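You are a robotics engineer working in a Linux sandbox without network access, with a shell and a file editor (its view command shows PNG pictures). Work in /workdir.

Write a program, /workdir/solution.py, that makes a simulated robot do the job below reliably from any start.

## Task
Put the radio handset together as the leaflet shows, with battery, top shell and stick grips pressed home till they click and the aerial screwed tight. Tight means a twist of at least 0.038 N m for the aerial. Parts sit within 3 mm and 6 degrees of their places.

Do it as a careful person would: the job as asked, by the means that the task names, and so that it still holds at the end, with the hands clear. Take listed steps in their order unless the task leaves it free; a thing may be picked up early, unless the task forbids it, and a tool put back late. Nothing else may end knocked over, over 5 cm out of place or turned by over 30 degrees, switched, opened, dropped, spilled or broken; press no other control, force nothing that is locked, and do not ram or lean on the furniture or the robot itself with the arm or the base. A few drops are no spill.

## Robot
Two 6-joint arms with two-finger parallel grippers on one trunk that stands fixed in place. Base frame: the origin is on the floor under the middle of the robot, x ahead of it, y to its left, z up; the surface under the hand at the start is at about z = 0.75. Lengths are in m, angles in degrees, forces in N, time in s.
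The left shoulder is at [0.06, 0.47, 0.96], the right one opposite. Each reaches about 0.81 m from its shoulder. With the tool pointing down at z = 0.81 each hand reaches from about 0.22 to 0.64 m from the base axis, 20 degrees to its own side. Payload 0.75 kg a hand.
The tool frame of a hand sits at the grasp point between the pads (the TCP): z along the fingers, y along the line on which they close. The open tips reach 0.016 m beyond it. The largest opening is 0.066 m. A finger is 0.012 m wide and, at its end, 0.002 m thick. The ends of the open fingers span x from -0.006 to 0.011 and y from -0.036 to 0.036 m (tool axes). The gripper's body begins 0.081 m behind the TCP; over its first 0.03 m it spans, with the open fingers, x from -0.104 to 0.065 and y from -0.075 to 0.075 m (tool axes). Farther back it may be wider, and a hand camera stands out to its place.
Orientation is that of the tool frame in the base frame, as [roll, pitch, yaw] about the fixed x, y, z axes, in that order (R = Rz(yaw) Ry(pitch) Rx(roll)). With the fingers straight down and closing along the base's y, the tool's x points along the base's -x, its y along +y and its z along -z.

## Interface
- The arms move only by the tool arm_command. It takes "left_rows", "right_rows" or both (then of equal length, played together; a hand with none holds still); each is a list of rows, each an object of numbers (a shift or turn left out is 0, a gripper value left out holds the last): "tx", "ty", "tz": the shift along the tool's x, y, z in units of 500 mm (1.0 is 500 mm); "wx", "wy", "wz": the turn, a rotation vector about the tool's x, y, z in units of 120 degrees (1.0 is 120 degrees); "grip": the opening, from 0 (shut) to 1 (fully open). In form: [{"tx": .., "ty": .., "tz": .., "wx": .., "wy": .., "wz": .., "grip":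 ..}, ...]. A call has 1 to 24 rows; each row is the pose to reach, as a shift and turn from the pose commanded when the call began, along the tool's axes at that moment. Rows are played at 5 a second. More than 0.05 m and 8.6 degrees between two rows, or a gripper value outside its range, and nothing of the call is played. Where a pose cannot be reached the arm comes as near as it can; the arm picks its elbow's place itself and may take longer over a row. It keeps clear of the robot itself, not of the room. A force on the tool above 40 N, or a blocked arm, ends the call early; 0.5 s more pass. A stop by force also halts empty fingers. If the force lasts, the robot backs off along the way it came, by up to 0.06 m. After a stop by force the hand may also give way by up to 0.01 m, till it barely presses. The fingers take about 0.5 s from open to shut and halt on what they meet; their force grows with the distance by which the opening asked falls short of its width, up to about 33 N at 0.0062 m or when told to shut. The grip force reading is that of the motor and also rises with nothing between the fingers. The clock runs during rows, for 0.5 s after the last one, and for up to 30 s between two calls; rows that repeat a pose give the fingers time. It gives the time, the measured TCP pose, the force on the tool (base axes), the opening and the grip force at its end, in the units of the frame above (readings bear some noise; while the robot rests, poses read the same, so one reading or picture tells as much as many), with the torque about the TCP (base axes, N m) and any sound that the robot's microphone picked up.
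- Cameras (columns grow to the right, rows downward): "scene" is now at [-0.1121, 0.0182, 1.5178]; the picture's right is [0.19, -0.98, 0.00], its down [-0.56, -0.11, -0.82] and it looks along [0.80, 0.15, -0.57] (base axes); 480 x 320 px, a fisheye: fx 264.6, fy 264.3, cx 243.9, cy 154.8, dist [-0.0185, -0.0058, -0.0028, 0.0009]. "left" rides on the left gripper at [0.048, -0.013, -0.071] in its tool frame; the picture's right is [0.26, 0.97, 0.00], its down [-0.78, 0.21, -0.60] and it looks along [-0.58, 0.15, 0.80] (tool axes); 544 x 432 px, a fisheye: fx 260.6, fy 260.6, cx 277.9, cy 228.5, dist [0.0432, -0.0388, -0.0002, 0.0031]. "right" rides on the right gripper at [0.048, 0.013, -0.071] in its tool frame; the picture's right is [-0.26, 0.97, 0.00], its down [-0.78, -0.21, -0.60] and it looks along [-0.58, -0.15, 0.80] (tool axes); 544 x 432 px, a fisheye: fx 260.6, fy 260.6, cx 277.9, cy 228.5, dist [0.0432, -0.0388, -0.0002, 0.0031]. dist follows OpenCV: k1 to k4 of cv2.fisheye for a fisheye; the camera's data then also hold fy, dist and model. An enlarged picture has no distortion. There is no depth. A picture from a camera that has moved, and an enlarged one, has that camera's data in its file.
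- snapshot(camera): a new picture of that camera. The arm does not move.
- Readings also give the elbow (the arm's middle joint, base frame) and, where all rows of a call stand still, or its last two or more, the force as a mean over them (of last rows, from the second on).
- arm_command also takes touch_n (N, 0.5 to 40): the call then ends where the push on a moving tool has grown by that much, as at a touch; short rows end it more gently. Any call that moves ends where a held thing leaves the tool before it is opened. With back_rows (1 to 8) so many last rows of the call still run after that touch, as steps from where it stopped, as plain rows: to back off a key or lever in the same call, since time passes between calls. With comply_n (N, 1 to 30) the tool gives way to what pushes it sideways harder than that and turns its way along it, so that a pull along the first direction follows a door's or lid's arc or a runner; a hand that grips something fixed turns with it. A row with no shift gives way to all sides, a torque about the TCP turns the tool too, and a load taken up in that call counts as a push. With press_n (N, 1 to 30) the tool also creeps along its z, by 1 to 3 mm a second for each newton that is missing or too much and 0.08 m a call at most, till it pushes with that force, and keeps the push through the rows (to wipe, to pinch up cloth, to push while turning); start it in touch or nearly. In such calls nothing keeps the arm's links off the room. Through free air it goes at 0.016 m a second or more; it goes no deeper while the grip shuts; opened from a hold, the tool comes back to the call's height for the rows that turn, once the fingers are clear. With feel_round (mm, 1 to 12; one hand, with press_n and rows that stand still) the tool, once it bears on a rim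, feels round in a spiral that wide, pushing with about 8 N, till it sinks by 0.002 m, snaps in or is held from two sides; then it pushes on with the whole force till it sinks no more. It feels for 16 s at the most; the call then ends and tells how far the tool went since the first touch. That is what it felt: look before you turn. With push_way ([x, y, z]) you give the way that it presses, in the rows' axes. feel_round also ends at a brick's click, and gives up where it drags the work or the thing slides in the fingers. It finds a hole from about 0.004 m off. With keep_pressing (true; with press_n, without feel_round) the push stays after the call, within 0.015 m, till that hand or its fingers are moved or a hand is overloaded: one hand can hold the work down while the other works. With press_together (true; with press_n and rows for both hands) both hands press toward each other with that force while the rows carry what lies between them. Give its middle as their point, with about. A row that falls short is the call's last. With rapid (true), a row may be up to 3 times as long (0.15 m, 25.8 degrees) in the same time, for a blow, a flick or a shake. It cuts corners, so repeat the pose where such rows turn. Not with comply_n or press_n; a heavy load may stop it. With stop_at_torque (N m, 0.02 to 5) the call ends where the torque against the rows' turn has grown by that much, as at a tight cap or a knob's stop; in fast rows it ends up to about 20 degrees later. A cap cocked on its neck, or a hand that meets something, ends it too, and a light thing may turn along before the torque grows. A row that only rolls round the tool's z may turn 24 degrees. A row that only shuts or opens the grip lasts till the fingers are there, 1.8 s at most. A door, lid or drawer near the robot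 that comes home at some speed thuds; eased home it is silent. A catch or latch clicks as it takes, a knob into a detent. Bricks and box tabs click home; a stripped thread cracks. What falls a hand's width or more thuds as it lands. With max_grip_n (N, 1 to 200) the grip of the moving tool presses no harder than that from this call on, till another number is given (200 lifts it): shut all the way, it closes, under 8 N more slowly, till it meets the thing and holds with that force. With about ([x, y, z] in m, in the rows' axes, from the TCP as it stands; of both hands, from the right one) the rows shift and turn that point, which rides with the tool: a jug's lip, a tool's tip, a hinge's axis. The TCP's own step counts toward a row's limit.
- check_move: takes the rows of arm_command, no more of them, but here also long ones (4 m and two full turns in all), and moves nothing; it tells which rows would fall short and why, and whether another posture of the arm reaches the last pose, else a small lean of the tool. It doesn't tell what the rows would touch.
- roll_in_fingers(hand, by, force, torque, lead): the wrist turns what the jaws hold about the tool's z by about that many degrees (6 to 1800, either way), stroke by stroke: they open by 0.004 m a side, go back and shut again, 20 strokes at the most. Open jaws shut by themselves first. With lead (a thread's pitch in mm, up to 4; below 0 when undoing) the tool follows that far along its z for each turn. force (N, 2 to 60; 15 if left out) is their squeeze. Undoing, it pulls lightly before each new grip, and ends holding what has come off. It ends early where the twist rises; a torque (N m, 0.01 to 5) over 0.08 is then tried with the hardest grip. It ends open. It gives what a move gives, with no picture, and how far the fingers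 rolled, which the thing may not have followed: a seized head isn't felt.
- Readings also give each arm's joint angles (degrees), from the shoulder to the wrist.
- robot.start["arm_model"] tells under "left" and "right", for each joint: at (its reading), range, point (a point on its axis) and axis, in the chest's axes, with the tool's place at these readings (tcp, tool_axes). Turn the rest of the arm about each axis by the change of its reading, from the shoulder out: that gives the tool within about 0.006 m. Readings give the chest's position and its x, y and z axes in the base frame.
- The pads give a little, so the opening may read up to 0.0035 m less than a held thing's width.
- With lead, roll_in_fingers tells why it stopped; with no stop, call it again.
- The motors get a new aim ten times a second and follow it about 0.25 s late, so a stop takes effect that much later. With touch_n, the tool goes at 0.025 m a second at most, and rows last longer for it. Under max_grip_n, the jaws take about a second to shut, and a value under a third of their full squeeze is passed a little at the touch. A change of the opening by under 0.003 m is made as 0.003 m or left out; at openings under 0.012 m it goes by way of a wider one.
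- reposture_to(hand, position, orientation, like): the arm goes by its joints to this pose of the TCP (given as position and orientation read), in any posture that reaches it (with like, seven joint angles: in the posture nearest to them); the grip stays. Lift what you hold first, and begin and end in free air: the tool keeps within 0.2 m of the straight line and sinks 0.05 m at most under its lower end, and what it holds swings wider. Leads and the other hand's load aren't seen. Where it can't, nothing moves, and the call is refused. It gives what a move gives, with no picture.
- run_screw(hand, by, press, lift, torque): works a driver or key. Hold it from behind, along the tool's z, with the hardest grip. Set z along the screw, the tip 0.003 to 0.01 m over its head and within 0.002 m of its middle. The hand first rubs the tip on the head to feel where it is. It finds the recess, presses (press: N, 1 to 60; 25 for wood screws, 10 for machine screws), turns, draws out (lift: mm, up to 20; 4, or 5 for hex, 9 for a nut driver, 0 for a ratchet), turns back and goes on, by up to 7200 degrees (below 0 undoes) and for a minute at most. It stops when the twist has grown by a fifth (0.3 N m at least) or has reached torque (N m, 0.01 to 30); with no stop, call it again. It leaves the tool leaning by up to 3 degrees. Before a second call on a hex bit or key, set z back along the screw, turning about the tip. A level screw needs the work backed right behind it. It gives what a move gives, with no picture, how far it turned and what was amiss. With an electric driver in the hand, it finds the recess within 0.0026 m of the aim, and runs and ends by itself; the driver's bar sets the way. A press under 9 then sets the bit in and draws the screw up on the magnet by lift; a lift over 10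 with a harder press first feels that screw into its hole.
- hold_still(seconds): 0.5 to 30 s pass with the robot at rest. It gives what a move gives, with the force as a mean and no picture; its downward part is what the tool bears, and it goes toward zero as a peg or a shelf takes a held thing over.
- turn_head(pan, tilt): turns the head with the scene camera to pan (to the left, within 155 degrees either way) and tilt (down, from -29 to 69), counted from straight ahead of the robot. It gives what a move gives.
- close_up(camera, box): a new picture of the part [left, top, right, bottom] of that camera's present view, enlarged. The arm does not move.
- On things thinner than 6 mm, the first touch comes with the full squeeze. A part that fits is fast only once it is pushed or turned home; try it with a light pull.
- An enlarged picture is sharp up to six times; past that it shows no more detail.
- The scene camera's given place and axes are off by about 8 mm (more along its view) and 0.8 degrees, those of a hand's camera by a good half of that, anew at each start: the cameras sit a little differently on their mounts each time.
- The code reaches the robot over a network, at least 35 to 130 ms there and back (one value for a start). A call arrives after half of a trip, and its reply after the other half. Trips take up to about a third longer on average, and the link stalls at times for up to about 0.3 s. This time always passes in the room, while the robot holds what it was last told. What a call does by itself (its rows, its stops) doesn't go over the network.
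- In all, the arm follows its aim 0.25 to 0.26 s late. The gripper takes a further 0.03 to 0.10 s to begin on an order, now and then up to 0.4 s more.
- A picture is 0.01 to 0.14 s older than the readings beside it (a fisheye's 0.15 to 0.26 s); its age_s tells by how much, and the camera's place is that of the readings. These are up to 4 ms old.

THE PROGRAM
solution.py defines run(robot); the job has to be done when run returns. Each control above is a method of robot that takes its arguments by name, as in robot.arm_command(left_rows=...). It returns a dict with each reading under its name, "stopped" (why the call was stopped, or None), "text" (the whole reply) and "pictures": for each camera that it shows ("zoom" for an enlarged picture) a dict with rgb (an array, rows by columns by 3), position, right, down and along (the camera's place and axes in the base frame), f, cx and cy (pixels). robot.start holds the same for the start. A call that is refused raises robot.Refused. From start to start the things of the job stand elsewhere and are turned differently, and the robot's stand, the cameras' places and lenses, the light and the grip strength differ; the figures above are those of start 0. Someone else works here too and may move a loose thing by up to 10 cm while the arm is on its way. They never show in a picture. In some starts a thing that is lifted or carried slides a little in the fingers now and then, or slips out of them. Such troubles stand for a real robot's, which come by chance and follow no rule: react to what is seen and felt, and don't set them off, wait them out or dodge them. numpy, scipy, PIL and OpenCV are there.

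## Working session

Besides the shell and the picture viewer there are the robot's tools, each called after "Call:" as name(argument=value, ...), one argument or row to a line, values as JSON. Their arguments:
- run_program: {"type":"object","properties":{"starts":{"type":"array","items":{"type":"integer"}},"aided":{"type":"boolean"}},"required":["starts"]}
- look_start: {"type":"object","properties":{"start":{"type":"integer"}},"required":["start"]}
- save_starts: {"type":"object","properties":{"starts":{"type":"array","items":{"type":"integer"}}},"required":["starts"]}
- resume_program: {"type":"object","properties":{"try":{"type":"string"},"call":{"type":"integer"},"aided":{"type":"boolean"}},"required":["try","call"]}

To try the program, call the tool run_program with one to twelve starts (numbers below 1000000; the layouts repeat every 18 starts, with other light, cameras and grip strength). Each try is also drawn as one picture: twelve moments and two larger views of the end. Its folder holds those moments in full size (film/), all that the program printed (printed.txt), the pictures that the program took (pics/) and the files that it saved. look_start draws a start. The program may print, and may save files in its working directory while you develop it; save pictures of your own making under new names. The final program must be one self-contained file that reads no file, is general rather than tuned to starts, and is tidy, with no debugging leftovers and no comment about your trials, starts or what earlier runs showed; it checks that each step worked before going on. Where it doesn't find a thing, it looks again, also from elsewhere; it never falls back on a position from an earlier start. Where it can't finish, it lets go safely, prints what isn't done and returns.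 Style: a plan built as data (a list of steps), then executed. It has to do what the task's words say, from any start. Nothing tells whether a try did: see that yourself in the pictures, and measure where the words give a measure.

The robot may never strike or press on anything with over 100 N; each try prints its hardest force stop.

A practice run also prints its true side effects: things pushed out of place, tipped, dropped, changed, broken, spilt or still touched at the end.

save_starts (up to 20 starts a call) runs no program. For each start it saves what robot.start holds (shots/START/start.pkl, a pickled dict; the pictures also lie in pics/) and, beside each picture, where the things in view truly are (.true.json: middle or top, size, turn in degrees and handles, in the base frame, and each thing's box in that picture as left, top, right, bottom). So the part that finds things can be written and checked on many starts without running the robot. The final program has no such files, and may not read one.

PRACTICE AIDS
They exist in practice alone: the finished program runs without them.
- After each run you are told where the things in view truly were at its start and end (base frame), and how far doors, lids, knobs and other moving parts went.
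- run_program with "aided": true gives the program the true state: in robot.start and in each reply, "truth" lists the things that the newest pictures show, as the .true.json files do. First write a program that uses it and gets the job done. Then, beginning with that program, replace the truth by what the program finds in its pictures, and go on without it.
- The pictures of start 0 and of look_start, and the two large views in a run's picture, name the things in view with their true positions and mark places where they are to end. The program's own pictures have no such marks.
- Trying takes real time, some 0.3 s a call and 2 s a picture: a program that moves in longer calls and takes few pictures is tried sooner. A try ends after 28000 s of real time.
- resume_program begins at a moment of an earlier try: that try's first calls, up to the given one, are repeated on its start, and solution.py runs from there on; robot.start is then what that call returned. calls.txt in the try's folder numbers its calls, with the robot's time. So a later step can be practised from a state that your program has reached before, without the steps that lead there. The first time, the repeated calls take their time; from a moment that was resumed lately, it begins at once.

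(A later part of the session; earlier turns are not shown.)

View /workdir/m.png

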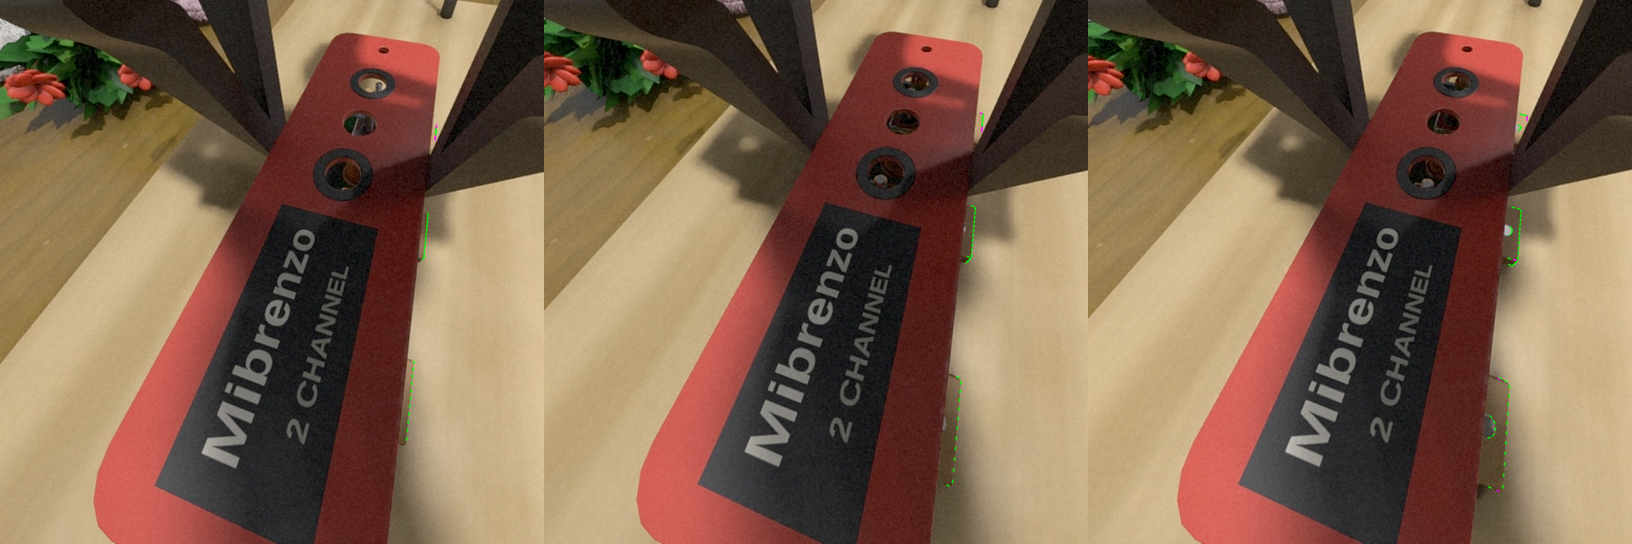

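```bash
cd /workdir/dev; wc -l *.py; cat b; cat l; cat arm.py
```

```text
   265 arm.py
     8 build.py
    60 dbg.py
    52 dv.py
     5 dv2.py
     1 err1.py
    15 fits.py
   383 geo.py
   495 job.py
   181 job_old.py
   100 models.py
    15 mont.py
   244 plan.py
   147 shapes.py
    14 t16.py
    19 t17.py
    41 t18.py
    22 t19.py
    13 t20.py
    11 t21.py
     9 t22.py
    33 truth.py
   193 world.py
    19 x0.py
    18 x1.py
    23 x2.py
    23 x3.py
    71 x4.py
  2480 total
#!/bin/sh
cd /workdir/dev; python3 build.py geo.py shapes.py arm.py plan.py world.py job.py "$@"; cd /tmp; python3 -c "exec(open('/workdir/solution.py').read())"
#!/bin/sh
for d in /workdir/runs/$1*; do echo "## $d"; grep -E "${3:-FAILURE|TEXT|>> [^c]|Error|File|REAL}" $d/log.txt | grep -v -E "heard: snap$|arm_command stops so far" | cut -c1-130 | head -${2:-14}; done
from shapes import *


# ---------------------------------------------------------------- arms

def about(axis, angle):
    """Turns about the y (1) or z (2) axis, for one angle or many."""
    a, b = (axis + 1) % 3, (axis + 2) % 3
    R = np.zeros(np.shape(angle) + (3, 3))
    R[..., axis, axis] = 1
    R[..., a, a] = R[..., b, b] = np.cos(angle)
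    R[..., b, a] = np.sin(angle)
    R[..., a, b] = -R[..., b, a]
    return R


class Linkage:
    """Kinematics of one arm: base turn, shoulder, elbow and a three-joint wrist."""

    def __init__(self, model, chest):
        point, at = np.array(model["point"]), np.radians(model["at"])
        upper = point[3] - point[1]
        outward = about(2, at[0] * model["axis"][0][2])[:, 0]
        self.shoulder = point[1] + chest
        self.upper, self.fore = np.linalg.norm(upper), np.linalg.norm(point[5] - point[3])
        self.hand = np.linalg.norm(model["tcp"] - point[5])
        self.bend = math.atan2(upper @ outward, upper[2]) - at[1]

    def forward(self, q):
        base = about(2, q[0])
        fore = base @ about(1, q[1] + q[2])
        R = fore @ about(2, q[3]) @ about(1, q[4]) @ about(2, q[5])
        elbow = self.shoulder + base @ about(1, q[1] + self.bend)[:, 2] * self.upper
        return pose(elbow + fore[:, 2] * self.fore + R[:, 2] * self.hand, R)

    def wrist(self, T):
        return T[..., :3, 3] - self.hand * T[..., :3, 2] - self.shoulder

    def inverse(self, T):
        """Joint angles for one pose or many."""
        x, y, z = np.moveaxis(self.wrist(T), -1, 0)
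        cosine = (x * x + y * y + z * z - self.upper ** 2 - self.fore ** 2) / (2 * self.upper * self.fore)
        base, elbow = np.arctan2(y, x), np.arccos(np.clip(cosine, -1, 1))
        lift = np.arctan2(np.hypot(x, y), z) - np.arctan2(self.fore * np.sin(elbow), self.upper + self.fore * np.cos(elbow))
        M = about(1, -lift - elbow) @ about(2, -base) @ T[..., :3, :3]
        return np.stack([base, lift - self.bend, elbow + self.bend, np.arctan2(M[..., 1, 2], M[..., 0, 2]),
                         np.arccos(np.clip(M[..., 2, 2], -1, 1)), np.arctan2(M[..., 2, 1], -M[..., 2, 0])], -1)


def lens_pixels(lens, T, points):
    """Where points fall in the full fisheye picture of a camera at pose T."""
    local = carry(inv(T), np.atleast_2d(points))
    radius = np.maximum(np.hypot(local[:, 0], local[:, 1]), 1e-9)
    angle = np.arctan2(radius, local[:, 2])
    bent = angle * (1 + sum(k * angle ** (2 * n + 2) for n, k in enumerate(lens["dist"])))
    return local[:, :2] * (bent / radius)[:, None] * (lens["f"], lens["fy"]) + (lens["cx"], lens["cy"])


def eased(rows):
    """Shares of a way, one for each row, slower at both ends."""
    speeds = [0.5] + [1.0] * int(rows - 0.001) + [0.5, 0.2] if rows > 0.5 else [1.0, 0.5] if rows > 0.1 else [1.0]
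    return np.cumsum(speeds) / sum(speeds)


class Failure(Exception):
    """A move did not work and has to be begun anew."""


class Rig:
    """The robot and its latest readings."""

    def __init__(self, robot):
        self.robot, self.readings, self.clicks = robot, dict(robot.start), 0
        self.arms = [Arm(self, "left"), Arm(self, "right")]

    def call(self, name, **arguments):
        try:
            reply = getattr(self.robot, name)(**arguments)
        except self.robot.Refused as refusal:
            raise Failure(f"the robot refused a call ({refusal})")
        self.readings.update(reply)
        self.clicks += sum(reply["text"].count(sound) for sound in ("snap", "click"))
        return reply

    def enlarge(self, camera, T, points, margin):
        """An enlarged picture round the points, from a camera believed to be at pose T."""
        lens = self.robot.start["pictures"][camera]
        size = np.array(lens["rgb"].shape[1::-1])
        pixels = np.clip(lens_pixels(lens, T, points), 0, size)
        half = np.maximum(np.ptp(pixels, axis=0) / 2 + margin, 35)
        middle = np.clip((pixels.min(0) + pixels.max(0)) / 2, 35, size - 35)
        box = np.r_[np.maximum(middle - half, 0), np.minimum(middle + half, size)]
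        return self.call("close_up", camera=camera, box=[int(v) for v in box])["pictures"]["zoom"]


FRICTION = np.radians([0.3, 0.75, 0.48, 0.2, 0.13, 0.27])
STIFFNESS = np.array([70, 265, 227, 40, 37, 25])


class Arm:
    """One arm, moved by its joint angles, with friction and the errors of its readings allowed for."""

    def __init__(self, rig, side):
        start = rig.robot.start
        self.rig, self.side = rig, side
        self.linkage = Linkage(start["arm_model"][side], np.array(start["chest position"]))
        self.aim, self.opening = self.read(), OPENING
        self.mount = inv(self.aim) @ camera_pose(start["pictures"][side])
        self.errors, self.sightings, self.wood = np.zeros((3, 6)), [], None
        self.bias, self.friction = np.zeros(6), FRICTION.copy()
        self.doubt = np.diag(np.r_[np.full(6, 0.01), 0.3 * FRICTION]) ** 2

    def reading(self, name):
        return self.rig.readings[f"{self.side}_{name}"]

    def read(self):
        return pose(self.reading("position"), rpy(*self.reading("orientation")))

    @property
    def q(self):
        return self.linkage.inverse(self.read())

    @property
    def tool(self):
        return self.tool_at(self.q)

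    @property
    def camera(self):
        return self.tool @ self.mount @ step(self.errors[2])

    def tool_at(self, q):
        return step(self.errors[0]) @ self.linkage.forward(q + self.errors[1])

    def joints_for(self, T):
        return self.linkage.inverse(inv(step(self.errors[0])) @ T) - self.errors[1]

    def calibrate(self, seen, fixture):
        """Fit the errors of the arm's foot, joints and camera to all sightings of the fixture."""
        self.sightings.append((self.q, inv(self.camera) @ seen))
        expected = np.r_[[0.012] * 3, [0.015] * 3, [0.03] * 6, [0.0003] * 3, [0.003] * 3]

        def misses(scaled):
            foot, joints, camera = (scaled * expected).reshape(3, 6)
            before, after = step(foot), self.mount @ step(camera)
            gaps = [gap(fixture, before @ self.linkage.forward(q + joints) @ after @ view) for q, view in self.sightings]
            return np.r_[np.ravel(np.array(gaps) / ([0.0005] * 3 + [0.005] * 3)), scaled]

        self.errors = (least_squares(misses, self.errors.ravel() / expected, loss="soft_l1", f_scale=2).x * expected).reshape(3, 6)

    def look(self, points, margin=12):
        """An enlarged picture round the points from the hand's camera."""
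        return Shot(self.rig.enlarge(self.side, self.camera, points, margin), self.camera, self.wood)

    def send(self, commands, **options):
        """Play joint commands as rows. Returns whether all of them were played."""
        poses, last = [], self.aim
        for q in commands:
            goal = self.linkage.forward(q)
            change = gap(last, goal)
            n = int(max(np.linalg.norm(change[:3]) / 0.049, np.linalg.norm(change[3:]) / math.radians(8.5))) + 1
            poses += [last @ step(change * (k + 1) / n) for k in range(n)]
            last = goal
        return all(self.play(poses[first:first + 24], **options) for first in range(0, len(poses), 24))

    def play(self, poses, **options):
        rows = [dict(zip(("tx", "ty", "tz", "wx", "wy", "wz"), (gap(self.aim, T) * ([2] * 3 + [1.5 / np.pi] * 3)).round(7).tolist()),
                     grip=self.opening / OPENING) for T in poses]
        stopped = self.rig.call("arm_command", **{self.side + "_rows": rows}, **options)["stopped"]
        self.aim = self.read() if stopped else poses[-1]
        return not stopped

    def grip(self, opening, **options):
        self.opening = min(opening, OPENING)
        self.play([self.aim] * 2, **options)
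        return self.reading("width")

    def follow(self, path, free=True):
        """Go through the joint angles of path. Each joint is led by its friction and ends unloaded."""
        start = at = self.q
        way, commands = np.zeros(6), []
        for q in path:
            way, at = np.where(np.abs(q - at) > 0.0002, np.sign(q - at), way), q
            commands.append(q + self.bias + way * self.friction)
        done = self.send(commands + commands[-1:] * 2 + [at + self.bias])
        if done and free:
            self.learn(at, way, np.linalg.norm(at - start))
        return done

    def learn(self, goal, way, travel):
        """Update the joints' bias and friction from where they came to rest."""
        read, q = self.read(), self.q
        spread = self.linkage.inverse(np.array([read @ step(d) for d in np.diag([0.0003] * 3 + [0.002] * 3)])) - q
        noise = spread.T @ spread + np.diag(np.where(way, 0.0005, 1.0) ** 2)
        self.doubt[:6, :6] += np.eye(6) * ((0.004 * travel) ** 2 + 0.0001 ** 2)
        H = np.c_[np.eye(6), np.diag(way)]
        gain = self.doubt @ H.T @ np.linalg.inv(H @ self.doubt @ H.T + noise)
        change = gain @ np.clip(goal - q, -0.015, 0.015)
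        self.bias, self.friction = self.bias + change[:6], np.clip(self.friction + change[6:], 0.4 * FRICTION, 2 * FRICTION)
        self.doubt -= gain @ H @ self.doubt

    def line(self, T, pace=1.0, start=None):
        """Joint angles that take the tool along a straight line to T, one for each row."""
        first, last = self.q if start is None else start, self.joints_for(T)
        A = self.tool_at(first)
        swing = turn_of(inv(A) @ T @ pose(R=about(2, first[5] - last[5])))
        rows = max(np.linalg.norm(T[:3, 3] - A[:3, 3]) / 0.04, (np.linalg.norm(swing) + abs(last[5] - first[5])) / 0.14) / pace
        shares = eased(rows)
        path = self.joints_for(np.array([pose(A[:3, 3] + s * (T[:3, 3] - A[:3, 3]), A[:3, :3] @ turn(s * swing)) for s in shares]))
        path[:, 5] = first[5] + shares * (last[5] - first[5])
        return list(path)

    def jacobian(self, q, point):
        """How a point of the tool frame shifts, and the tool turns, for each joint."""
        T = self.tool_at(q)
        others = [self.tool_at(q + d) for d in np.eye(6) * 1e-5]
        return np.array([np.r_[carry(U, point) - carry(T, point), turn_of(U @ inv(T))] for U in others]).T / 1e-5

    def finely(self, T, point):
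        """Joint angles that bring a point of the tool frame to its place at pose T, leaving the coarsest joints at rest."""
        q, joints, weights = self.q, [1, 3, 4, 5], np.array([1, 1, 1, 0.01, 0.01, 0.04])
        for _ in range(3):
            at = self.tool_at(q)
            miss = np.r_[carry(T, point) - carry(at, point), turn_of(T @ inv(at))]
            q[joints] += np.linalg.lstsq(self.jacobian(q, point)[:, joints] * weights[:, None], miss * weights, rcond=None)[0]
        return q

    def miss(self, T, point):
        return carry(T, point) - carry(self.tool, point)

    def nudge(self, T, point, free=True):
        q = self.q
        goal = self.finely(T, point)
        return self.follow([q + s * (goal - q) for s in eased(np.linalg.norm(self.miss(T, point)) / 0.008)], free)

    def steer(self, T, point, tolerance):
        """Aim with the wrist alone, until the shoulder alone could lower the point to its place at pose T."""
        for _ in range(5):
            q, goal = self.q, self.finely(T, point)
            goal[1] = q[1]
            aside = self.jacobian(q, point) @ (goal - q)
            if np.linalg.norm(aside[:2]) + 0.02 * abs(aside[5]) < tolerance:
                break
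            self.follow([goal])

    def lower(self, point, depth, free=False):
        """Lower a point of the tool frame with the shoulder alone. Returns how far it fell short."""
        q, height = self.q, carry(self.tool, point)[2]
        way = np.eye(6)[1] * -depth / self.jacobian(q, point)[2, 1]
        self.follow([q + share * way for share in eased(abs(depth) / 0.003)], free)
        return carry(self.tool, point)[2] - height + depth

    def spin(self, angle):
        """Turn the last joint alone to this angle, in degrees."""
        q = self.linkage.inverse(self.aim)
        q[5] = math.radians(angle)
        if not self.send([q]):
            self.send([q])

    def relax(self):
        self.send([self.q + self.bias] * 2)

    def push(self, q, point, forces):
        """Bear straight down through a point of the tool frame, with one of the forces in each row."""
        lead = -self.jacobian(q, point)[2] / STIFFNESS
        return self.send([q + self.bias + lead * force for force in forces])
```

```bash
cd /workdir/dev; cat job.py
```

```text
from world import *


# ---------------------------------------------------------------- the plan

@dataclass
class Step:
    """One step of the leaflet. Lengths are in mm."""
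    part: str
    action: str             # lay, click or screw
    seat: tuple             # where the middle of the part's underside belongs, in the lower shell's axes
    entry: float            # how far over the seat the part first meets the handset
    top: tuple = None       # where the fingertips press or turn it, in its own axes
    spread: float = 0.0     # how far apart the fingertips are then

    @property
    def place(self):
        return pose(np.array(self.seat) * MM)


PLAN = [
    Step("battery", "click", (0, 48.5, 2.8), 4.5, (0, -2, 17), 10),
    Step("circuit board", "lay", (0, -21, 10.8), 5.9),
    Step("lamp button", "lay", (0, -21, 14.9), 6.2),
    Step("top shell", "click", (0, 0, 13.7), 9.3, (0, -21, 13.6), 36),
    Step("first stick grip", "click", (0, 2, 31), 9, (0, 0, 18), 3),
    Step("second stick grip", "click", (0, -44, 31), 9, (0, 0, 18), 3),
    Step("aerial", "lay", (0, -69, 32.5), 3),
    Step("aerial", "screw", (0, -69, 28.5), 4, (0, 0, 112.5), 18),
]


# ---------------------------------------------------------------- handling

DITHERS = np.array([(0, 0, 0), (0, 0, 0), (1, 0, 0), (-1, 0, 0), (0, 1, 0), (0, -1, 0), (0, 0, 0), (0, 0, 0)]) * 0.6 * MM
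TIP = np.array([3.2, 0, 17]) * MM
ON_AXIS = PAD * (0, 1, 1)


def raised(T, height):
    return shifted(T, height * UP)


def astray(part, seat, T):
    """How far the part at pose T is beside and over its seat, and by how many degrees it is turned."""
    off = gap(seat, T)
    angle = math.acos(min(seat[:3, 2] @ T[:3, 2], 1)) if part.is_round else np.linalg.norm(off[3:])
    return np.linalg.norm(off[:2]), off[2], math.degrees(angle)


class Hand:
    """An arm at work on the bench."""

    def __init__(self, arm, bench):
        self.arm, self.bench = arm, bench
        self.rest = pose((0.23, 0.49 if arm.side == "left" else -0.49, 1.05), DOWN)
        self.part = self.held = None
        self.handset = None

    # ------------------------------------------------------------ moving

    def travel(self, goal, lowest=0.0, learn=True):
        arm = self.arm
        points = np.r_[BODY, finger_points(arm.opening), carry(self.held, self.part.cloud) if self.part else np.zeros((0, 3))]
        if not arm.follow(route(arm, goal, self.bench.relief(self.part), points, lowest), learn):
            raise Failure("the arm was stopped on its way")

    def go(self, goal, pace=0.3):
        if not self.arm.follow(self.arm.line(goal, pace)):
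            raise Failure("the arm was stopped on its way")

    def settle(self, goal, point, tolerance):
        self.go(goal, 0.25)
        for _ in range(3):
            if np.linalg.norm(self.arm.miss(goal, point)) > tolerance:
                self.arm.nudge(goal, point)

    def park(self):
        if np.linalg.norm(gap(self.arm.tool, self.rest)[:3]) > 0.05:
            self.travel(self.rest, 0.95, learn=False)

    def postures(self, target, spin):
        """Turns of the tool that lean more and more toward the shoulder, with the last joint at about spin."""
        outward = unit((target - self.arm.linkage.shoulder) * (1, 1, 0))
        heading = math.degrees(math.atan2(outward[1], outward[0]))
        return [rpy(yaw=heading) @ rpy(0, -lean, 0) @ rpy(yaw=spin) @ DOWN for lean in range(0, 50, 2)]

    def overhead(self, target, point, spin=0):
        """The cost and the tool's pose for bringing a point of the tool frame to the target as upright as can be."""
        tools = np.array([pose(target - R @ point, R) for R in self.postures(target, spin)])
        costs = strain(self.arm, tools) + strain(self.arm, raised(np.eye(4), 0.015) @ tools) + (np.arange(len(tools)) / 4) ** 2
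        return costs.min(), tools[costs.argmin()]

    def viewpoint(self, target, distance, spin=0, slant=-0.35):
        """The easiest pose for the arm from which its camera has the target in view."""
        point = carry(self.arm.mount, distance * unit((0, slant, 1)))
        tools = np.array([pose(target - R @ point, R) for R in self.postures(target, spin)])
        return tools[(strain(self.arm, tools) + 0.04 * np.arange(len(tools))).argmin()]

    # ------------------------------------------------------------ looking

    def screens(self):
        """What the hand hides from its own camera."""
        tool = self.arm.tool
        return [(fingers_shape(self.arm.reading("width") + 0.001), tool, 0.001)] + ([(self.part.shape, tool @ self.held, 0.001)] if self.part else [])

    def calibrate(self):
        """Find where the camera sits from the fingers, and the errors of the arm's readings from views of the handset."""
        arm, bench = self.arm, self.bench
        arm.opening, shots = 0.03, []
        for spin, distance in ((0, 0.24), (75, 0.2), (-75, 0.2), (0, 0.18)):
            self.travel(self.viewpoint(carry(bench.fixture, (0, 0, 0.01)), distance, spin), 0.93)
            if not arm.sightings:
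                self.find_fingers()
            shot = arm.look(carry(bench.fixture, block((-0.06, 0.06), (-0.11, 0.11), (0,))), 20)
            seen, share, _ = locate(bench.handset(), bench.fixture, [shot], self.screens(), 0.035, (-5, -2.5, 0, 2.5, 5), (0.94, 1, 1.06), belief(20, 4))
            if share > 0.4:
                arm.calibrate(seen, bench.fixture)
                shot.T = bench.fixture @ inv(seen) @ shot.T
                shots.append(shot)
        if len(arm.sightings) < 2:
            raise Failure("the hand's camera does not find the handset")
        arm.wood, self.handset = wood_colour(shots, bench.fixture), bench.fixture

    def find_fingers(self):
        arm = self.arm
        fingers, tool = fingers_shape(arm.reading("width")), arm.tool
        shot = arm.look(carry(tool, fingers.points), 25)
        seen, share, _ = locate(fingers, tool, [shot], reach=0.012, stiffness=belief(5, 0.4))
        if share > 0.4:
            arm.mount = inv(seen) @ shot.T

    def scan(self, part, spot):
        """Look for the part round a spot of the table."""
        self.travel(self.viewpoint(spot, 0.26), 0.95)
        shot = self.arm.look(spot + block((-0.12, 0.12), (-0.12, 0.12), (0,)))
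        self.bench.find(part, [shot], self.arm.look)

    def sight(self, part, guess, reach):
        """Where the hand's camera sees a part that lies near the guess."""
        shot = self.arm.look(carry(guess, part.corners), 12 + 2000 * reach)
        rolls = (0,) if part.is_round and abs(guess[2, 2]) > 0.9 else (-6, 0, 6)
        seen, share, _ = locate(part.shape, guess, [shot], self.screens(), reach, rolls, (0.94, 1, 1.06), belief((15, 15, 6), 3 if part.overhangs else 0.2, 10))
        rivals = self.bench.sightings(part, [shot], self.bench.ground()) if reach > 0.01 and len(part.rests) > 1 else []
        for score, T in rivals[:1]:
            if score > max(0.45, share * 0.9) and T[:3, 2] @ seen[:3, 2] < 0.8:
                part.pose = part.squared(levelled(part, T))
                raise Failure(f"the {part.name} lies otherwise than it seemed")
        if share + min(shows(part, seen, shot), 0.3) < 0.7:
            part.pose = None
            raise Failure(f"the {part.name} is not where it was")
        return seen

    def regard(self, shot):
        """Find where the held part is in the fingers."""
        part, tool, fingers = self.part, self.arm.tool, self.screens()[:1]
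        fit = locate(part.shape, tool @ self.held, [shot], fingers, 0.004, stiffness=belief((1, 2, 2), 3))
        if fit[1] < 0.55:
            swings = [tool @ pose(PAD, rpy(0, angle)) @ pose(-PAD) @ self.held for angle in (0, -10, 10, -22, 22)]
            fit = max([fit] + [locate(part.shape, T, [shot], fingers, 0.012, stiffness=belief((1, 6, 6), 8)) for T in swings], key=lambda f: f[1])
        if fit[1] < 0.35 or not self.holding():
            raise Failure(f"the {part.name} has slipped in the fingers")
        self.held = inv(tool) @ fit[0]

    def find_handset(self, shot, screens, reach, without=None):
        for reach in (reach, 0.02):
            seen, share, _ = locate(self.bench.handset(without), self.handset, [shot], screens, reach, stiffness=belief(5, 1.5))
            if share > 0.4:
                self.handset = seen
                return
        raise Failure("the hand's camera does not find the handset")

    def watch(self, step, reach=0.003):
        """From one picture, where the held part is in the fingers and where the handset is. Returns how far astray the part is."""
        arm = self.arm
        around = carry(self.handset @ step.place, block((-0.04, 0.04), (-0.045, 0.045), (0,)))
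        shot = arm.look(np.r_[carry(arm.tool @ self.held, self.part.corners), around], 10)
        self.regard(shot)
        self.find_handset(shot, self.screens(), reach)
        return astray(self.part, self.handset @ step.place, arm.tool @ self.held)

    def check(self, part, step):
        """How far astray the part is that lies in or near its seat."""
        seat = self.handset @ step.place
        shot = self.arm.look(carry(seat, np.r_[part.corners, block((-0.04, 0.04), (-0.045, 0.045), (0,))]), 10)
        self.find_handset(shot, self.screens() + [(part.shape, seat, 0.001)], 0.006, part)
        seat, screens = self.handset @ step.place, self.screens() + [(self.bench.handset(part), self.handset, -0.0005)]
        seen, share, _ = locate(part.shape, seat, [shot], screens, 0.006, stiffness=belief((0.3, 0.3, 4) if part.is_round else 3, 3))
        return astray(part, seat, seen) if share > 0.35 else (np.inf,) * 3

    def inspect(self, part, step, spin=0):
        """Check the part from the side."""
        self.travel(self.viewpoint(carry(self.bench.fixture @ step.place, part.centre), 0.17, spin, 0.1), 0.9)
        return self.check(part, step)

    # ------------------------------------------------------------ carrying

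    def holding(self):
        return self.part is not None and self.arm.reading("width") > 0.0012

    def pick(self, part, move):
        arm = self.arm
        hold, height = inv(part.pose) @ move.pick, approach_height(part, part.pose)
        arm.opening = pick_opening(part)
        self.travel(raised(move.pick, height), 0.93)
        seen = self.sight(part, part.pose, 0.02)
        for lower in (height - 0.018, 0.015) if height > 0.06 else (height - 0.018,):
            self.go(raised(seen @ hold, lower), 0.4)
            seen = self.sight(part, seen, 0.005)
        self.settle(seen @ hold, PAD, 0.0012)
        if not -0.005 < arm.grip(0) - part.width * MM < 0.002:
            part.pose = None
            arm.grip(pick_opening(part))
            raise Failure(f"the fingers did not close on the {part.name}")
        self.part, self.held, part.pose = part, inv(arm.tool) @ seen, seen
        if part.is_round:
            across = self.held[1, :3]
            self.held = self.held @ pose(R=about(2, math.atan2(across[1], across[0])))
        self.go(raised(arm.tool, height))

    def tool_for(self, goal):
        """The tool's pose that brings the held part to the goal; a round part keeps its turn about its axis."""
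        if self.part.is_round:
            now = self.arm.tool @ self.held
            goal = pose(goal[:3, 3], turn(np.cross(now[:3, 2], goal[:3, 2])) @ now[:3, :3])
        tool = goal @ inv(self.held)
        room = self.bench.relief(self.part).room(tool, finger_points(self.arm.reading("width")), 0)
        if room < -0.003 or not np.isfinite(strain(self.arm, tool)) or abs(self.arm.joints_for(tool)[5] - self.arm.q[5]) > 1:
            raise Failure(f"the {self.part.name} is held too awkwardly")
        return tool

    def release(self):
        part, arm = self.part, self.arm
        part.pose = part.squared(arm.tool @ self.held)
        arm.grip(release_opening(part))
        self.part = self.held = None
        self.go(raised(arm.tool, approach_height(part, part.pose)))

    def set_down(self, goal, place):
        arm = self.arm
        self.travel(raised(place, 0.02))
        self.regard(arm.look(carry(arm.tool @ self.held, self.part.corners), 20))
        tool, point = self.tool_for(goal), carry(self.held, self.part.centre)
        self.go(raised(tool, 0.004))
        arm.lower(point, 0.0015 - arm.miss(tool, point)[2])
        self.release()

    def put_aside(self):
        """Set the held part down on the board, just as it is held."""
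        part, relief = self.part, self.bench.relief(self.part)
        rests = rest_poses(part, self.bench.fixture, relief)
        found = [grasps(self.arm, part, inv(self.held)[None], T, relief, 0.04, release_opening(part)) for T in rests]
        cost, goal, place = min(((c[0], T, tools[0]) for T, (c, tools) in zip(rests, found)), key=lambda f: f[0], default=(np.inf,) * 3)
        if not np.isfinite(cost):
            raise Failure(f"there is no room to set the {part.name} down")
        self.set_down(goal, place)

    def drop_low(self):
        """Let go of whatever is held, just over the near side of the board."""
        arm = self.arm
        tool = self.overhead(carry(self.bench.fixture, (-0.09, 0, 0)), TIP)[1]
        points = np.r_[finger_points(arm.opening), carry(self.held, self.part.cloud)]
        self.travel(raised(tool, 0.004 - self.bench.relief(self.part).room(tool, points, 1)))
        self.release()

    def clear_away(self):
        """Leave things safe after a failure, and take the hand out of the way."""
        arm, part = self.arm, self.part
        arm.relax()
        for let_go in (self.put_aside, self.drop_low):
            with contextlib.suppress(Failure):
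                if self.holding():
                    let_go()
        if part:
            part.pose, self.part, self.held = None, None, None
        if arm.opening < 0.003:
            arm.grip(arm.reading("width") + 0.012)
        for _ in range(3):
            with contextlib.suppress(Failure):
                self.park()

    # ------------------------------------------------------------ fitting

    def push_till_click(self, point, forces):
        """Bear down harder and harder until it clicks or the hand gives way."""
        arm, q, clicks = self.arm, self.arm.q, self.arm.rig.clicks
        for force in forces:
            if not arm.push(q, point, [force] * 3) or arm.rig.clicks > clicks or arm.miss(arm.tool_at(q), point)[2] > 0.005:
                break
        arm.relax()

    def insert(self, step, move):
        """Bring the held part into its seat. Returns whether it clicked."""
        arm, entry, clicks = self.arm, step.entry * MM, self.arm.rig.clicks
        self.travel(raised(move.place, entry + 0.02))
        for height, reach in ((0.008, 0.012), (0.004, 0.004)):
            self.watch(step, reach)
            self.go(raised(self.tool_for(self.handset @ step.place), entry + height))
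        for dither in DITHERS:
            self.watch(step)
            goal, point = shifted(self.tool_for(self.handset @ step.place), dither), self.held[:3, 3]
            arm.steer(raised(goal, entry - 0.0005), point, 0.0004)
            arm.lower(point, -arm.miss(raised(goal, entry - 0.003), point)[2])
            if arm.miss(goal, point)[2] < 0.0015 - entry:
                arm.push(arm.q, point, [6, 9, 9])
            if arm.miss(goal, point)[2] > 0.0012 - entry:
                arm.nudge(goal, point, False)
            beside, over, _ = self.watch(step)
            if beside < 0.002 and over < entry - 0.0015 or beside < 0.0012 and step.action == "click":
                if arm.rig.clicks == clicks:
                    self.push_till_click(point, (12, 16, 20, 24, 28) if step.action == "click" else (8,))
                beside, over, _ = self.watch(step)
                if arm.rig.clicks > clicks or beside < 0.002 and over < (entry - 0.0015 if step.action == "click" else 0.0018):
                    return arm.rig.clicks > clicks
            self.go(raised(goal, entry + 0.004))
        raise Failure(f"the {self.part.name} does not go into its place")

    def press_home(self, part, step):
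        """Press on a part that lies in its guides with the fingertips. Returns whether it clicked."""
        arm, clicks = self.arm, self.arm.rig.clicks
        holds = np.array([pose(np.array(step.top) * MM, rpy(lean) @ rpy(yaw=side) @ DOWN) @ pose(-TIP) for side in (-90, 90) for lean in range(-30, 31, 5)])
        costs, tools = grasps(arm, part, holds, self.handset @ step.place, self.bench.relief(part), 0.02, step.spread * MM, True)
        hold, arm.opening = inv(self.handset @ step.place) @ tools[costs.argmin()], step.spread * MM
        self.travel(raised(tools[costs.argmin()], 0.025))
        over = min(self.check(part, step)[1], step.entry * MM)
        self.settle(raised(self.handset @ step.place @ hold, over + 0.003), TIP, 0.001)
        arm.lower(TIP, 0.004)
        self.push_till_click(TIP, range(12, 41, 4))
        self.go(raised(arm.tool, 0.04))
        return arm.rig.clicks > clicks

    def centre_on(self, part, step, height):
        """Bring the last joint's axis onto the top of a part that stands this high over its seat."""
        arm, top = self.arm, np.array(step.top) * MM
        guess = raised(self.handset @ step.place, height)
        tool = self.overhead(carry(guess, top), ON_AXIS)[1]
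        arm.opening = step.spread * MM
        self.travel(raised(tool, 0.015))
        shot = arm.look(carry(guess, np.r_[part.corners, block((-0.04, 0.04), (-0.03, 0.06), (-0.02,))]), 10)
        self.find_handset(shot, self.screens() + [(part.shape, guess, 0.002)], 0.006, part)
        guess = raised(self.handset @ step.place, height)
        seen, share, _ = locate(part.shape, guess, [shot], self.screens(), 0.004, stiffness=belief((1, 1, 0.1), 1.5))
        if share < 0.4:
            raise Failure(f"the {part.name} is not on its stud")
        self.settle(shifted(tool, carry(seen, top) - carry(tool, ON_AXIS)), ON_AXIS, 0.0009)

    def screw(self, part, step, height, strokes):
        """Turn the part by its top in half turns. Once it is tight, the fingers slip round it."""
        arm = self.arm
        self.centre_on(part, step, height)
        for _ in range(strokes + 3):
            arm.spin(-90)
            width = arm.grip(0)
            if width > 0.004:
                arm.spin(90)
                strokes -= 1
            arm.grip(step.spread * MM)
            if not strokes:
                arm.spin(0)
                return self.go(raised(arm.tool, 0.02))
            if width <= 0.004:
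                arm.lower(ON_AXIS, 0.003 if width < 0.0012 else -0.003, True)
        raise Failure(f"the fingers do not get hold of the {part.name}")


# ---------------------------------------------------------------- the job

class Job:
    ATTEMPTS = 8

    def __init__(self, robot):
        self.rig = Rig(robot)
        self.bench = Bench(self.rig)
        self.hands = {arm: Hand(arm, self.bench) for arm in self.rig.arms}
        self.clicked = set()

    def prepare(self):
        """Take the hands out of the view and find the board."""
        for hand in self.hands.values():
            hand.arm.follow(hand.arm.line(hand.rest), False)
        if not any(self.bench.find_fixture(pan, tilt) for pan, tilt in ((0, 52), (8, 46), (-8, 57), (0, 40))):
            raise Failure("the board with the lower shell is not to be found")

    def park(self, but=None):
        for hand in self.hands.values():
            if hand is not but:
                hand.park()

    def ready(self, hand):
        self.park(but=hand)
        if hand.handset is None:
            hand.calibrate()
        return hand

    def nearest(self, target):
        """The hand that gets over the target most easily."""
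        return self.ready(min(self.hands.values(), key=lambda hand: hand.overhead(target, ON_AXIS)[0] + (hand.handset is None)))

    def find(self, part):
        """Look for the part with the head, then farther out, then with the hands."""
        bench = self.bench
        self.park()
        bench.survey()
        if part.pose is None:
            bench.find(part, bench.outskirts(), bench.look)
        for y in (0, -0.18, 0.18, -0.36):
            for x in (0.05, -0.13):
                if part.pose is None:
                    spot = carry(bench.fixture, (x, y, 0))
                    self.nearest(spot).scan(part, spot)
        if part.pose is None:
            raise Failure(f"the {part.name} is not to be found")

    def bring(self, part, step):
        """Carry the part to its seat, if need be by way of rests on the board. Returns the hand that is over it."""
        bench, seat = self.bench, self.bench.fixture @ step.place
        for _ in range(4):
            self.find(part)
            if np.linalg.norm(carry(part.pose, part.centre) - carry(seat, part.centre)) < 0.015:
                hand = self.nearest(seat[:3, 3])
                beside, over, angle = hand.inspect(part, step)
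                if beside < 0.002 and over < (step.entry * MM if step.action == "click" else 0.002) and angle < 7:
                    return hand
            move = next_move(self.rig.arms, part, seat, step.entry * MM, bench.fixture, bench.relief(part))
            if move is None:
                part.pose = None
                raise Failure(f"no hand can take the {part.name} where it lies")
            hand = self.ready(self.hands[move.arm])
            hand.pick(part, move)
            if move.last:
                clicks = self.rig.clicks
                try:
                    hand.insert(step, move)
                finally:
                    if self.rig.clicks > clicks:
                        self.clicked.add(part)
                hand.release()
                return hand
            hand.set_down(move.goal, move.place)
        raise Failure(f"the {part.name} cannot be brought to its place")

    def confirm(self, hand, part, step):
        """Make sure by sight that the part is in its seat, from up to three sides."""
        for spin in (None, 0, 70):
            beside, over, angle = hand.check(part, step) if spin is None else hand.inspect(part, step, spin)
            if beside < 0.002 and abs(over) < 0.002 and angle < 4:
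                return self.bench.seat(part, step.place)
        part.pose = None
        raise Failure(f"the {part.name} does not sit in its place")

    def lay(self, part, step):
        self.confirm(self.bring(part, step), part, step)

    def click(self, part, step):
        hand = self.nearest(carry(self.bench.fixture, step.place[:3, 3])) if part in self.clicked else self.bring(part, step)
        if part not in self.clicked and not hand.press_home(part, step):
            raise Failure(f"the {part.name} does not click home")
        self.clicked.add(part)
        self.confirm(hand, part, step)

    def screw(self, part, step):
        """Turn the part down until it is seen to be home, then on for two more turns, with the fingers slipping."""
        hand = self.nearest(carry(self.bench.fixture @ step.place, np.array(step.top) * MM))
        hand.screw(part, step, 0.75 * step.entry * MM, 4)
        hand.screw(part, step, 0.25 * step.entry * MM, 4)
        beside, over, _ = hand.inspect(part, step)
        if not (beside < 0.002 and over < 0.0015):
            raise Failure(f"the {part.name} does not screw down")
        hand.screw(part, step, 0, 4)
        self.confirm(hand, part, step)

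    def carry_out(self, step):
        """Do one step, beginning it anew after each failure. Returns what went wrong last, if it stays undone."""
        for _ in range(self.ATTEMPTS):
            try:
                return getattr(self, step.action)(self.bench.parts[step.part], step)
            except Failure as failure:
                trouble = str(failure)
                print(f"{step.action} {step.part}: {trouble}")
                for hand in self.hands.values():
                    hand.clear_away()
        return trouble


def run(robot):
    job, remaining = Job(robot), list(PLAN)
    try:
        job.prepare()
        while remaining and not job.carry_out(remaining[0]):
            remaining.pop(0)
        for hand in job.hands.values():
            hand.clear_away()
    except Failure as failure:
        print(failure)
    print("Not done: " + ", ".join(f"{step.action} {step.part}" for step in remaining) if remaining else "The handset is put together.")
```

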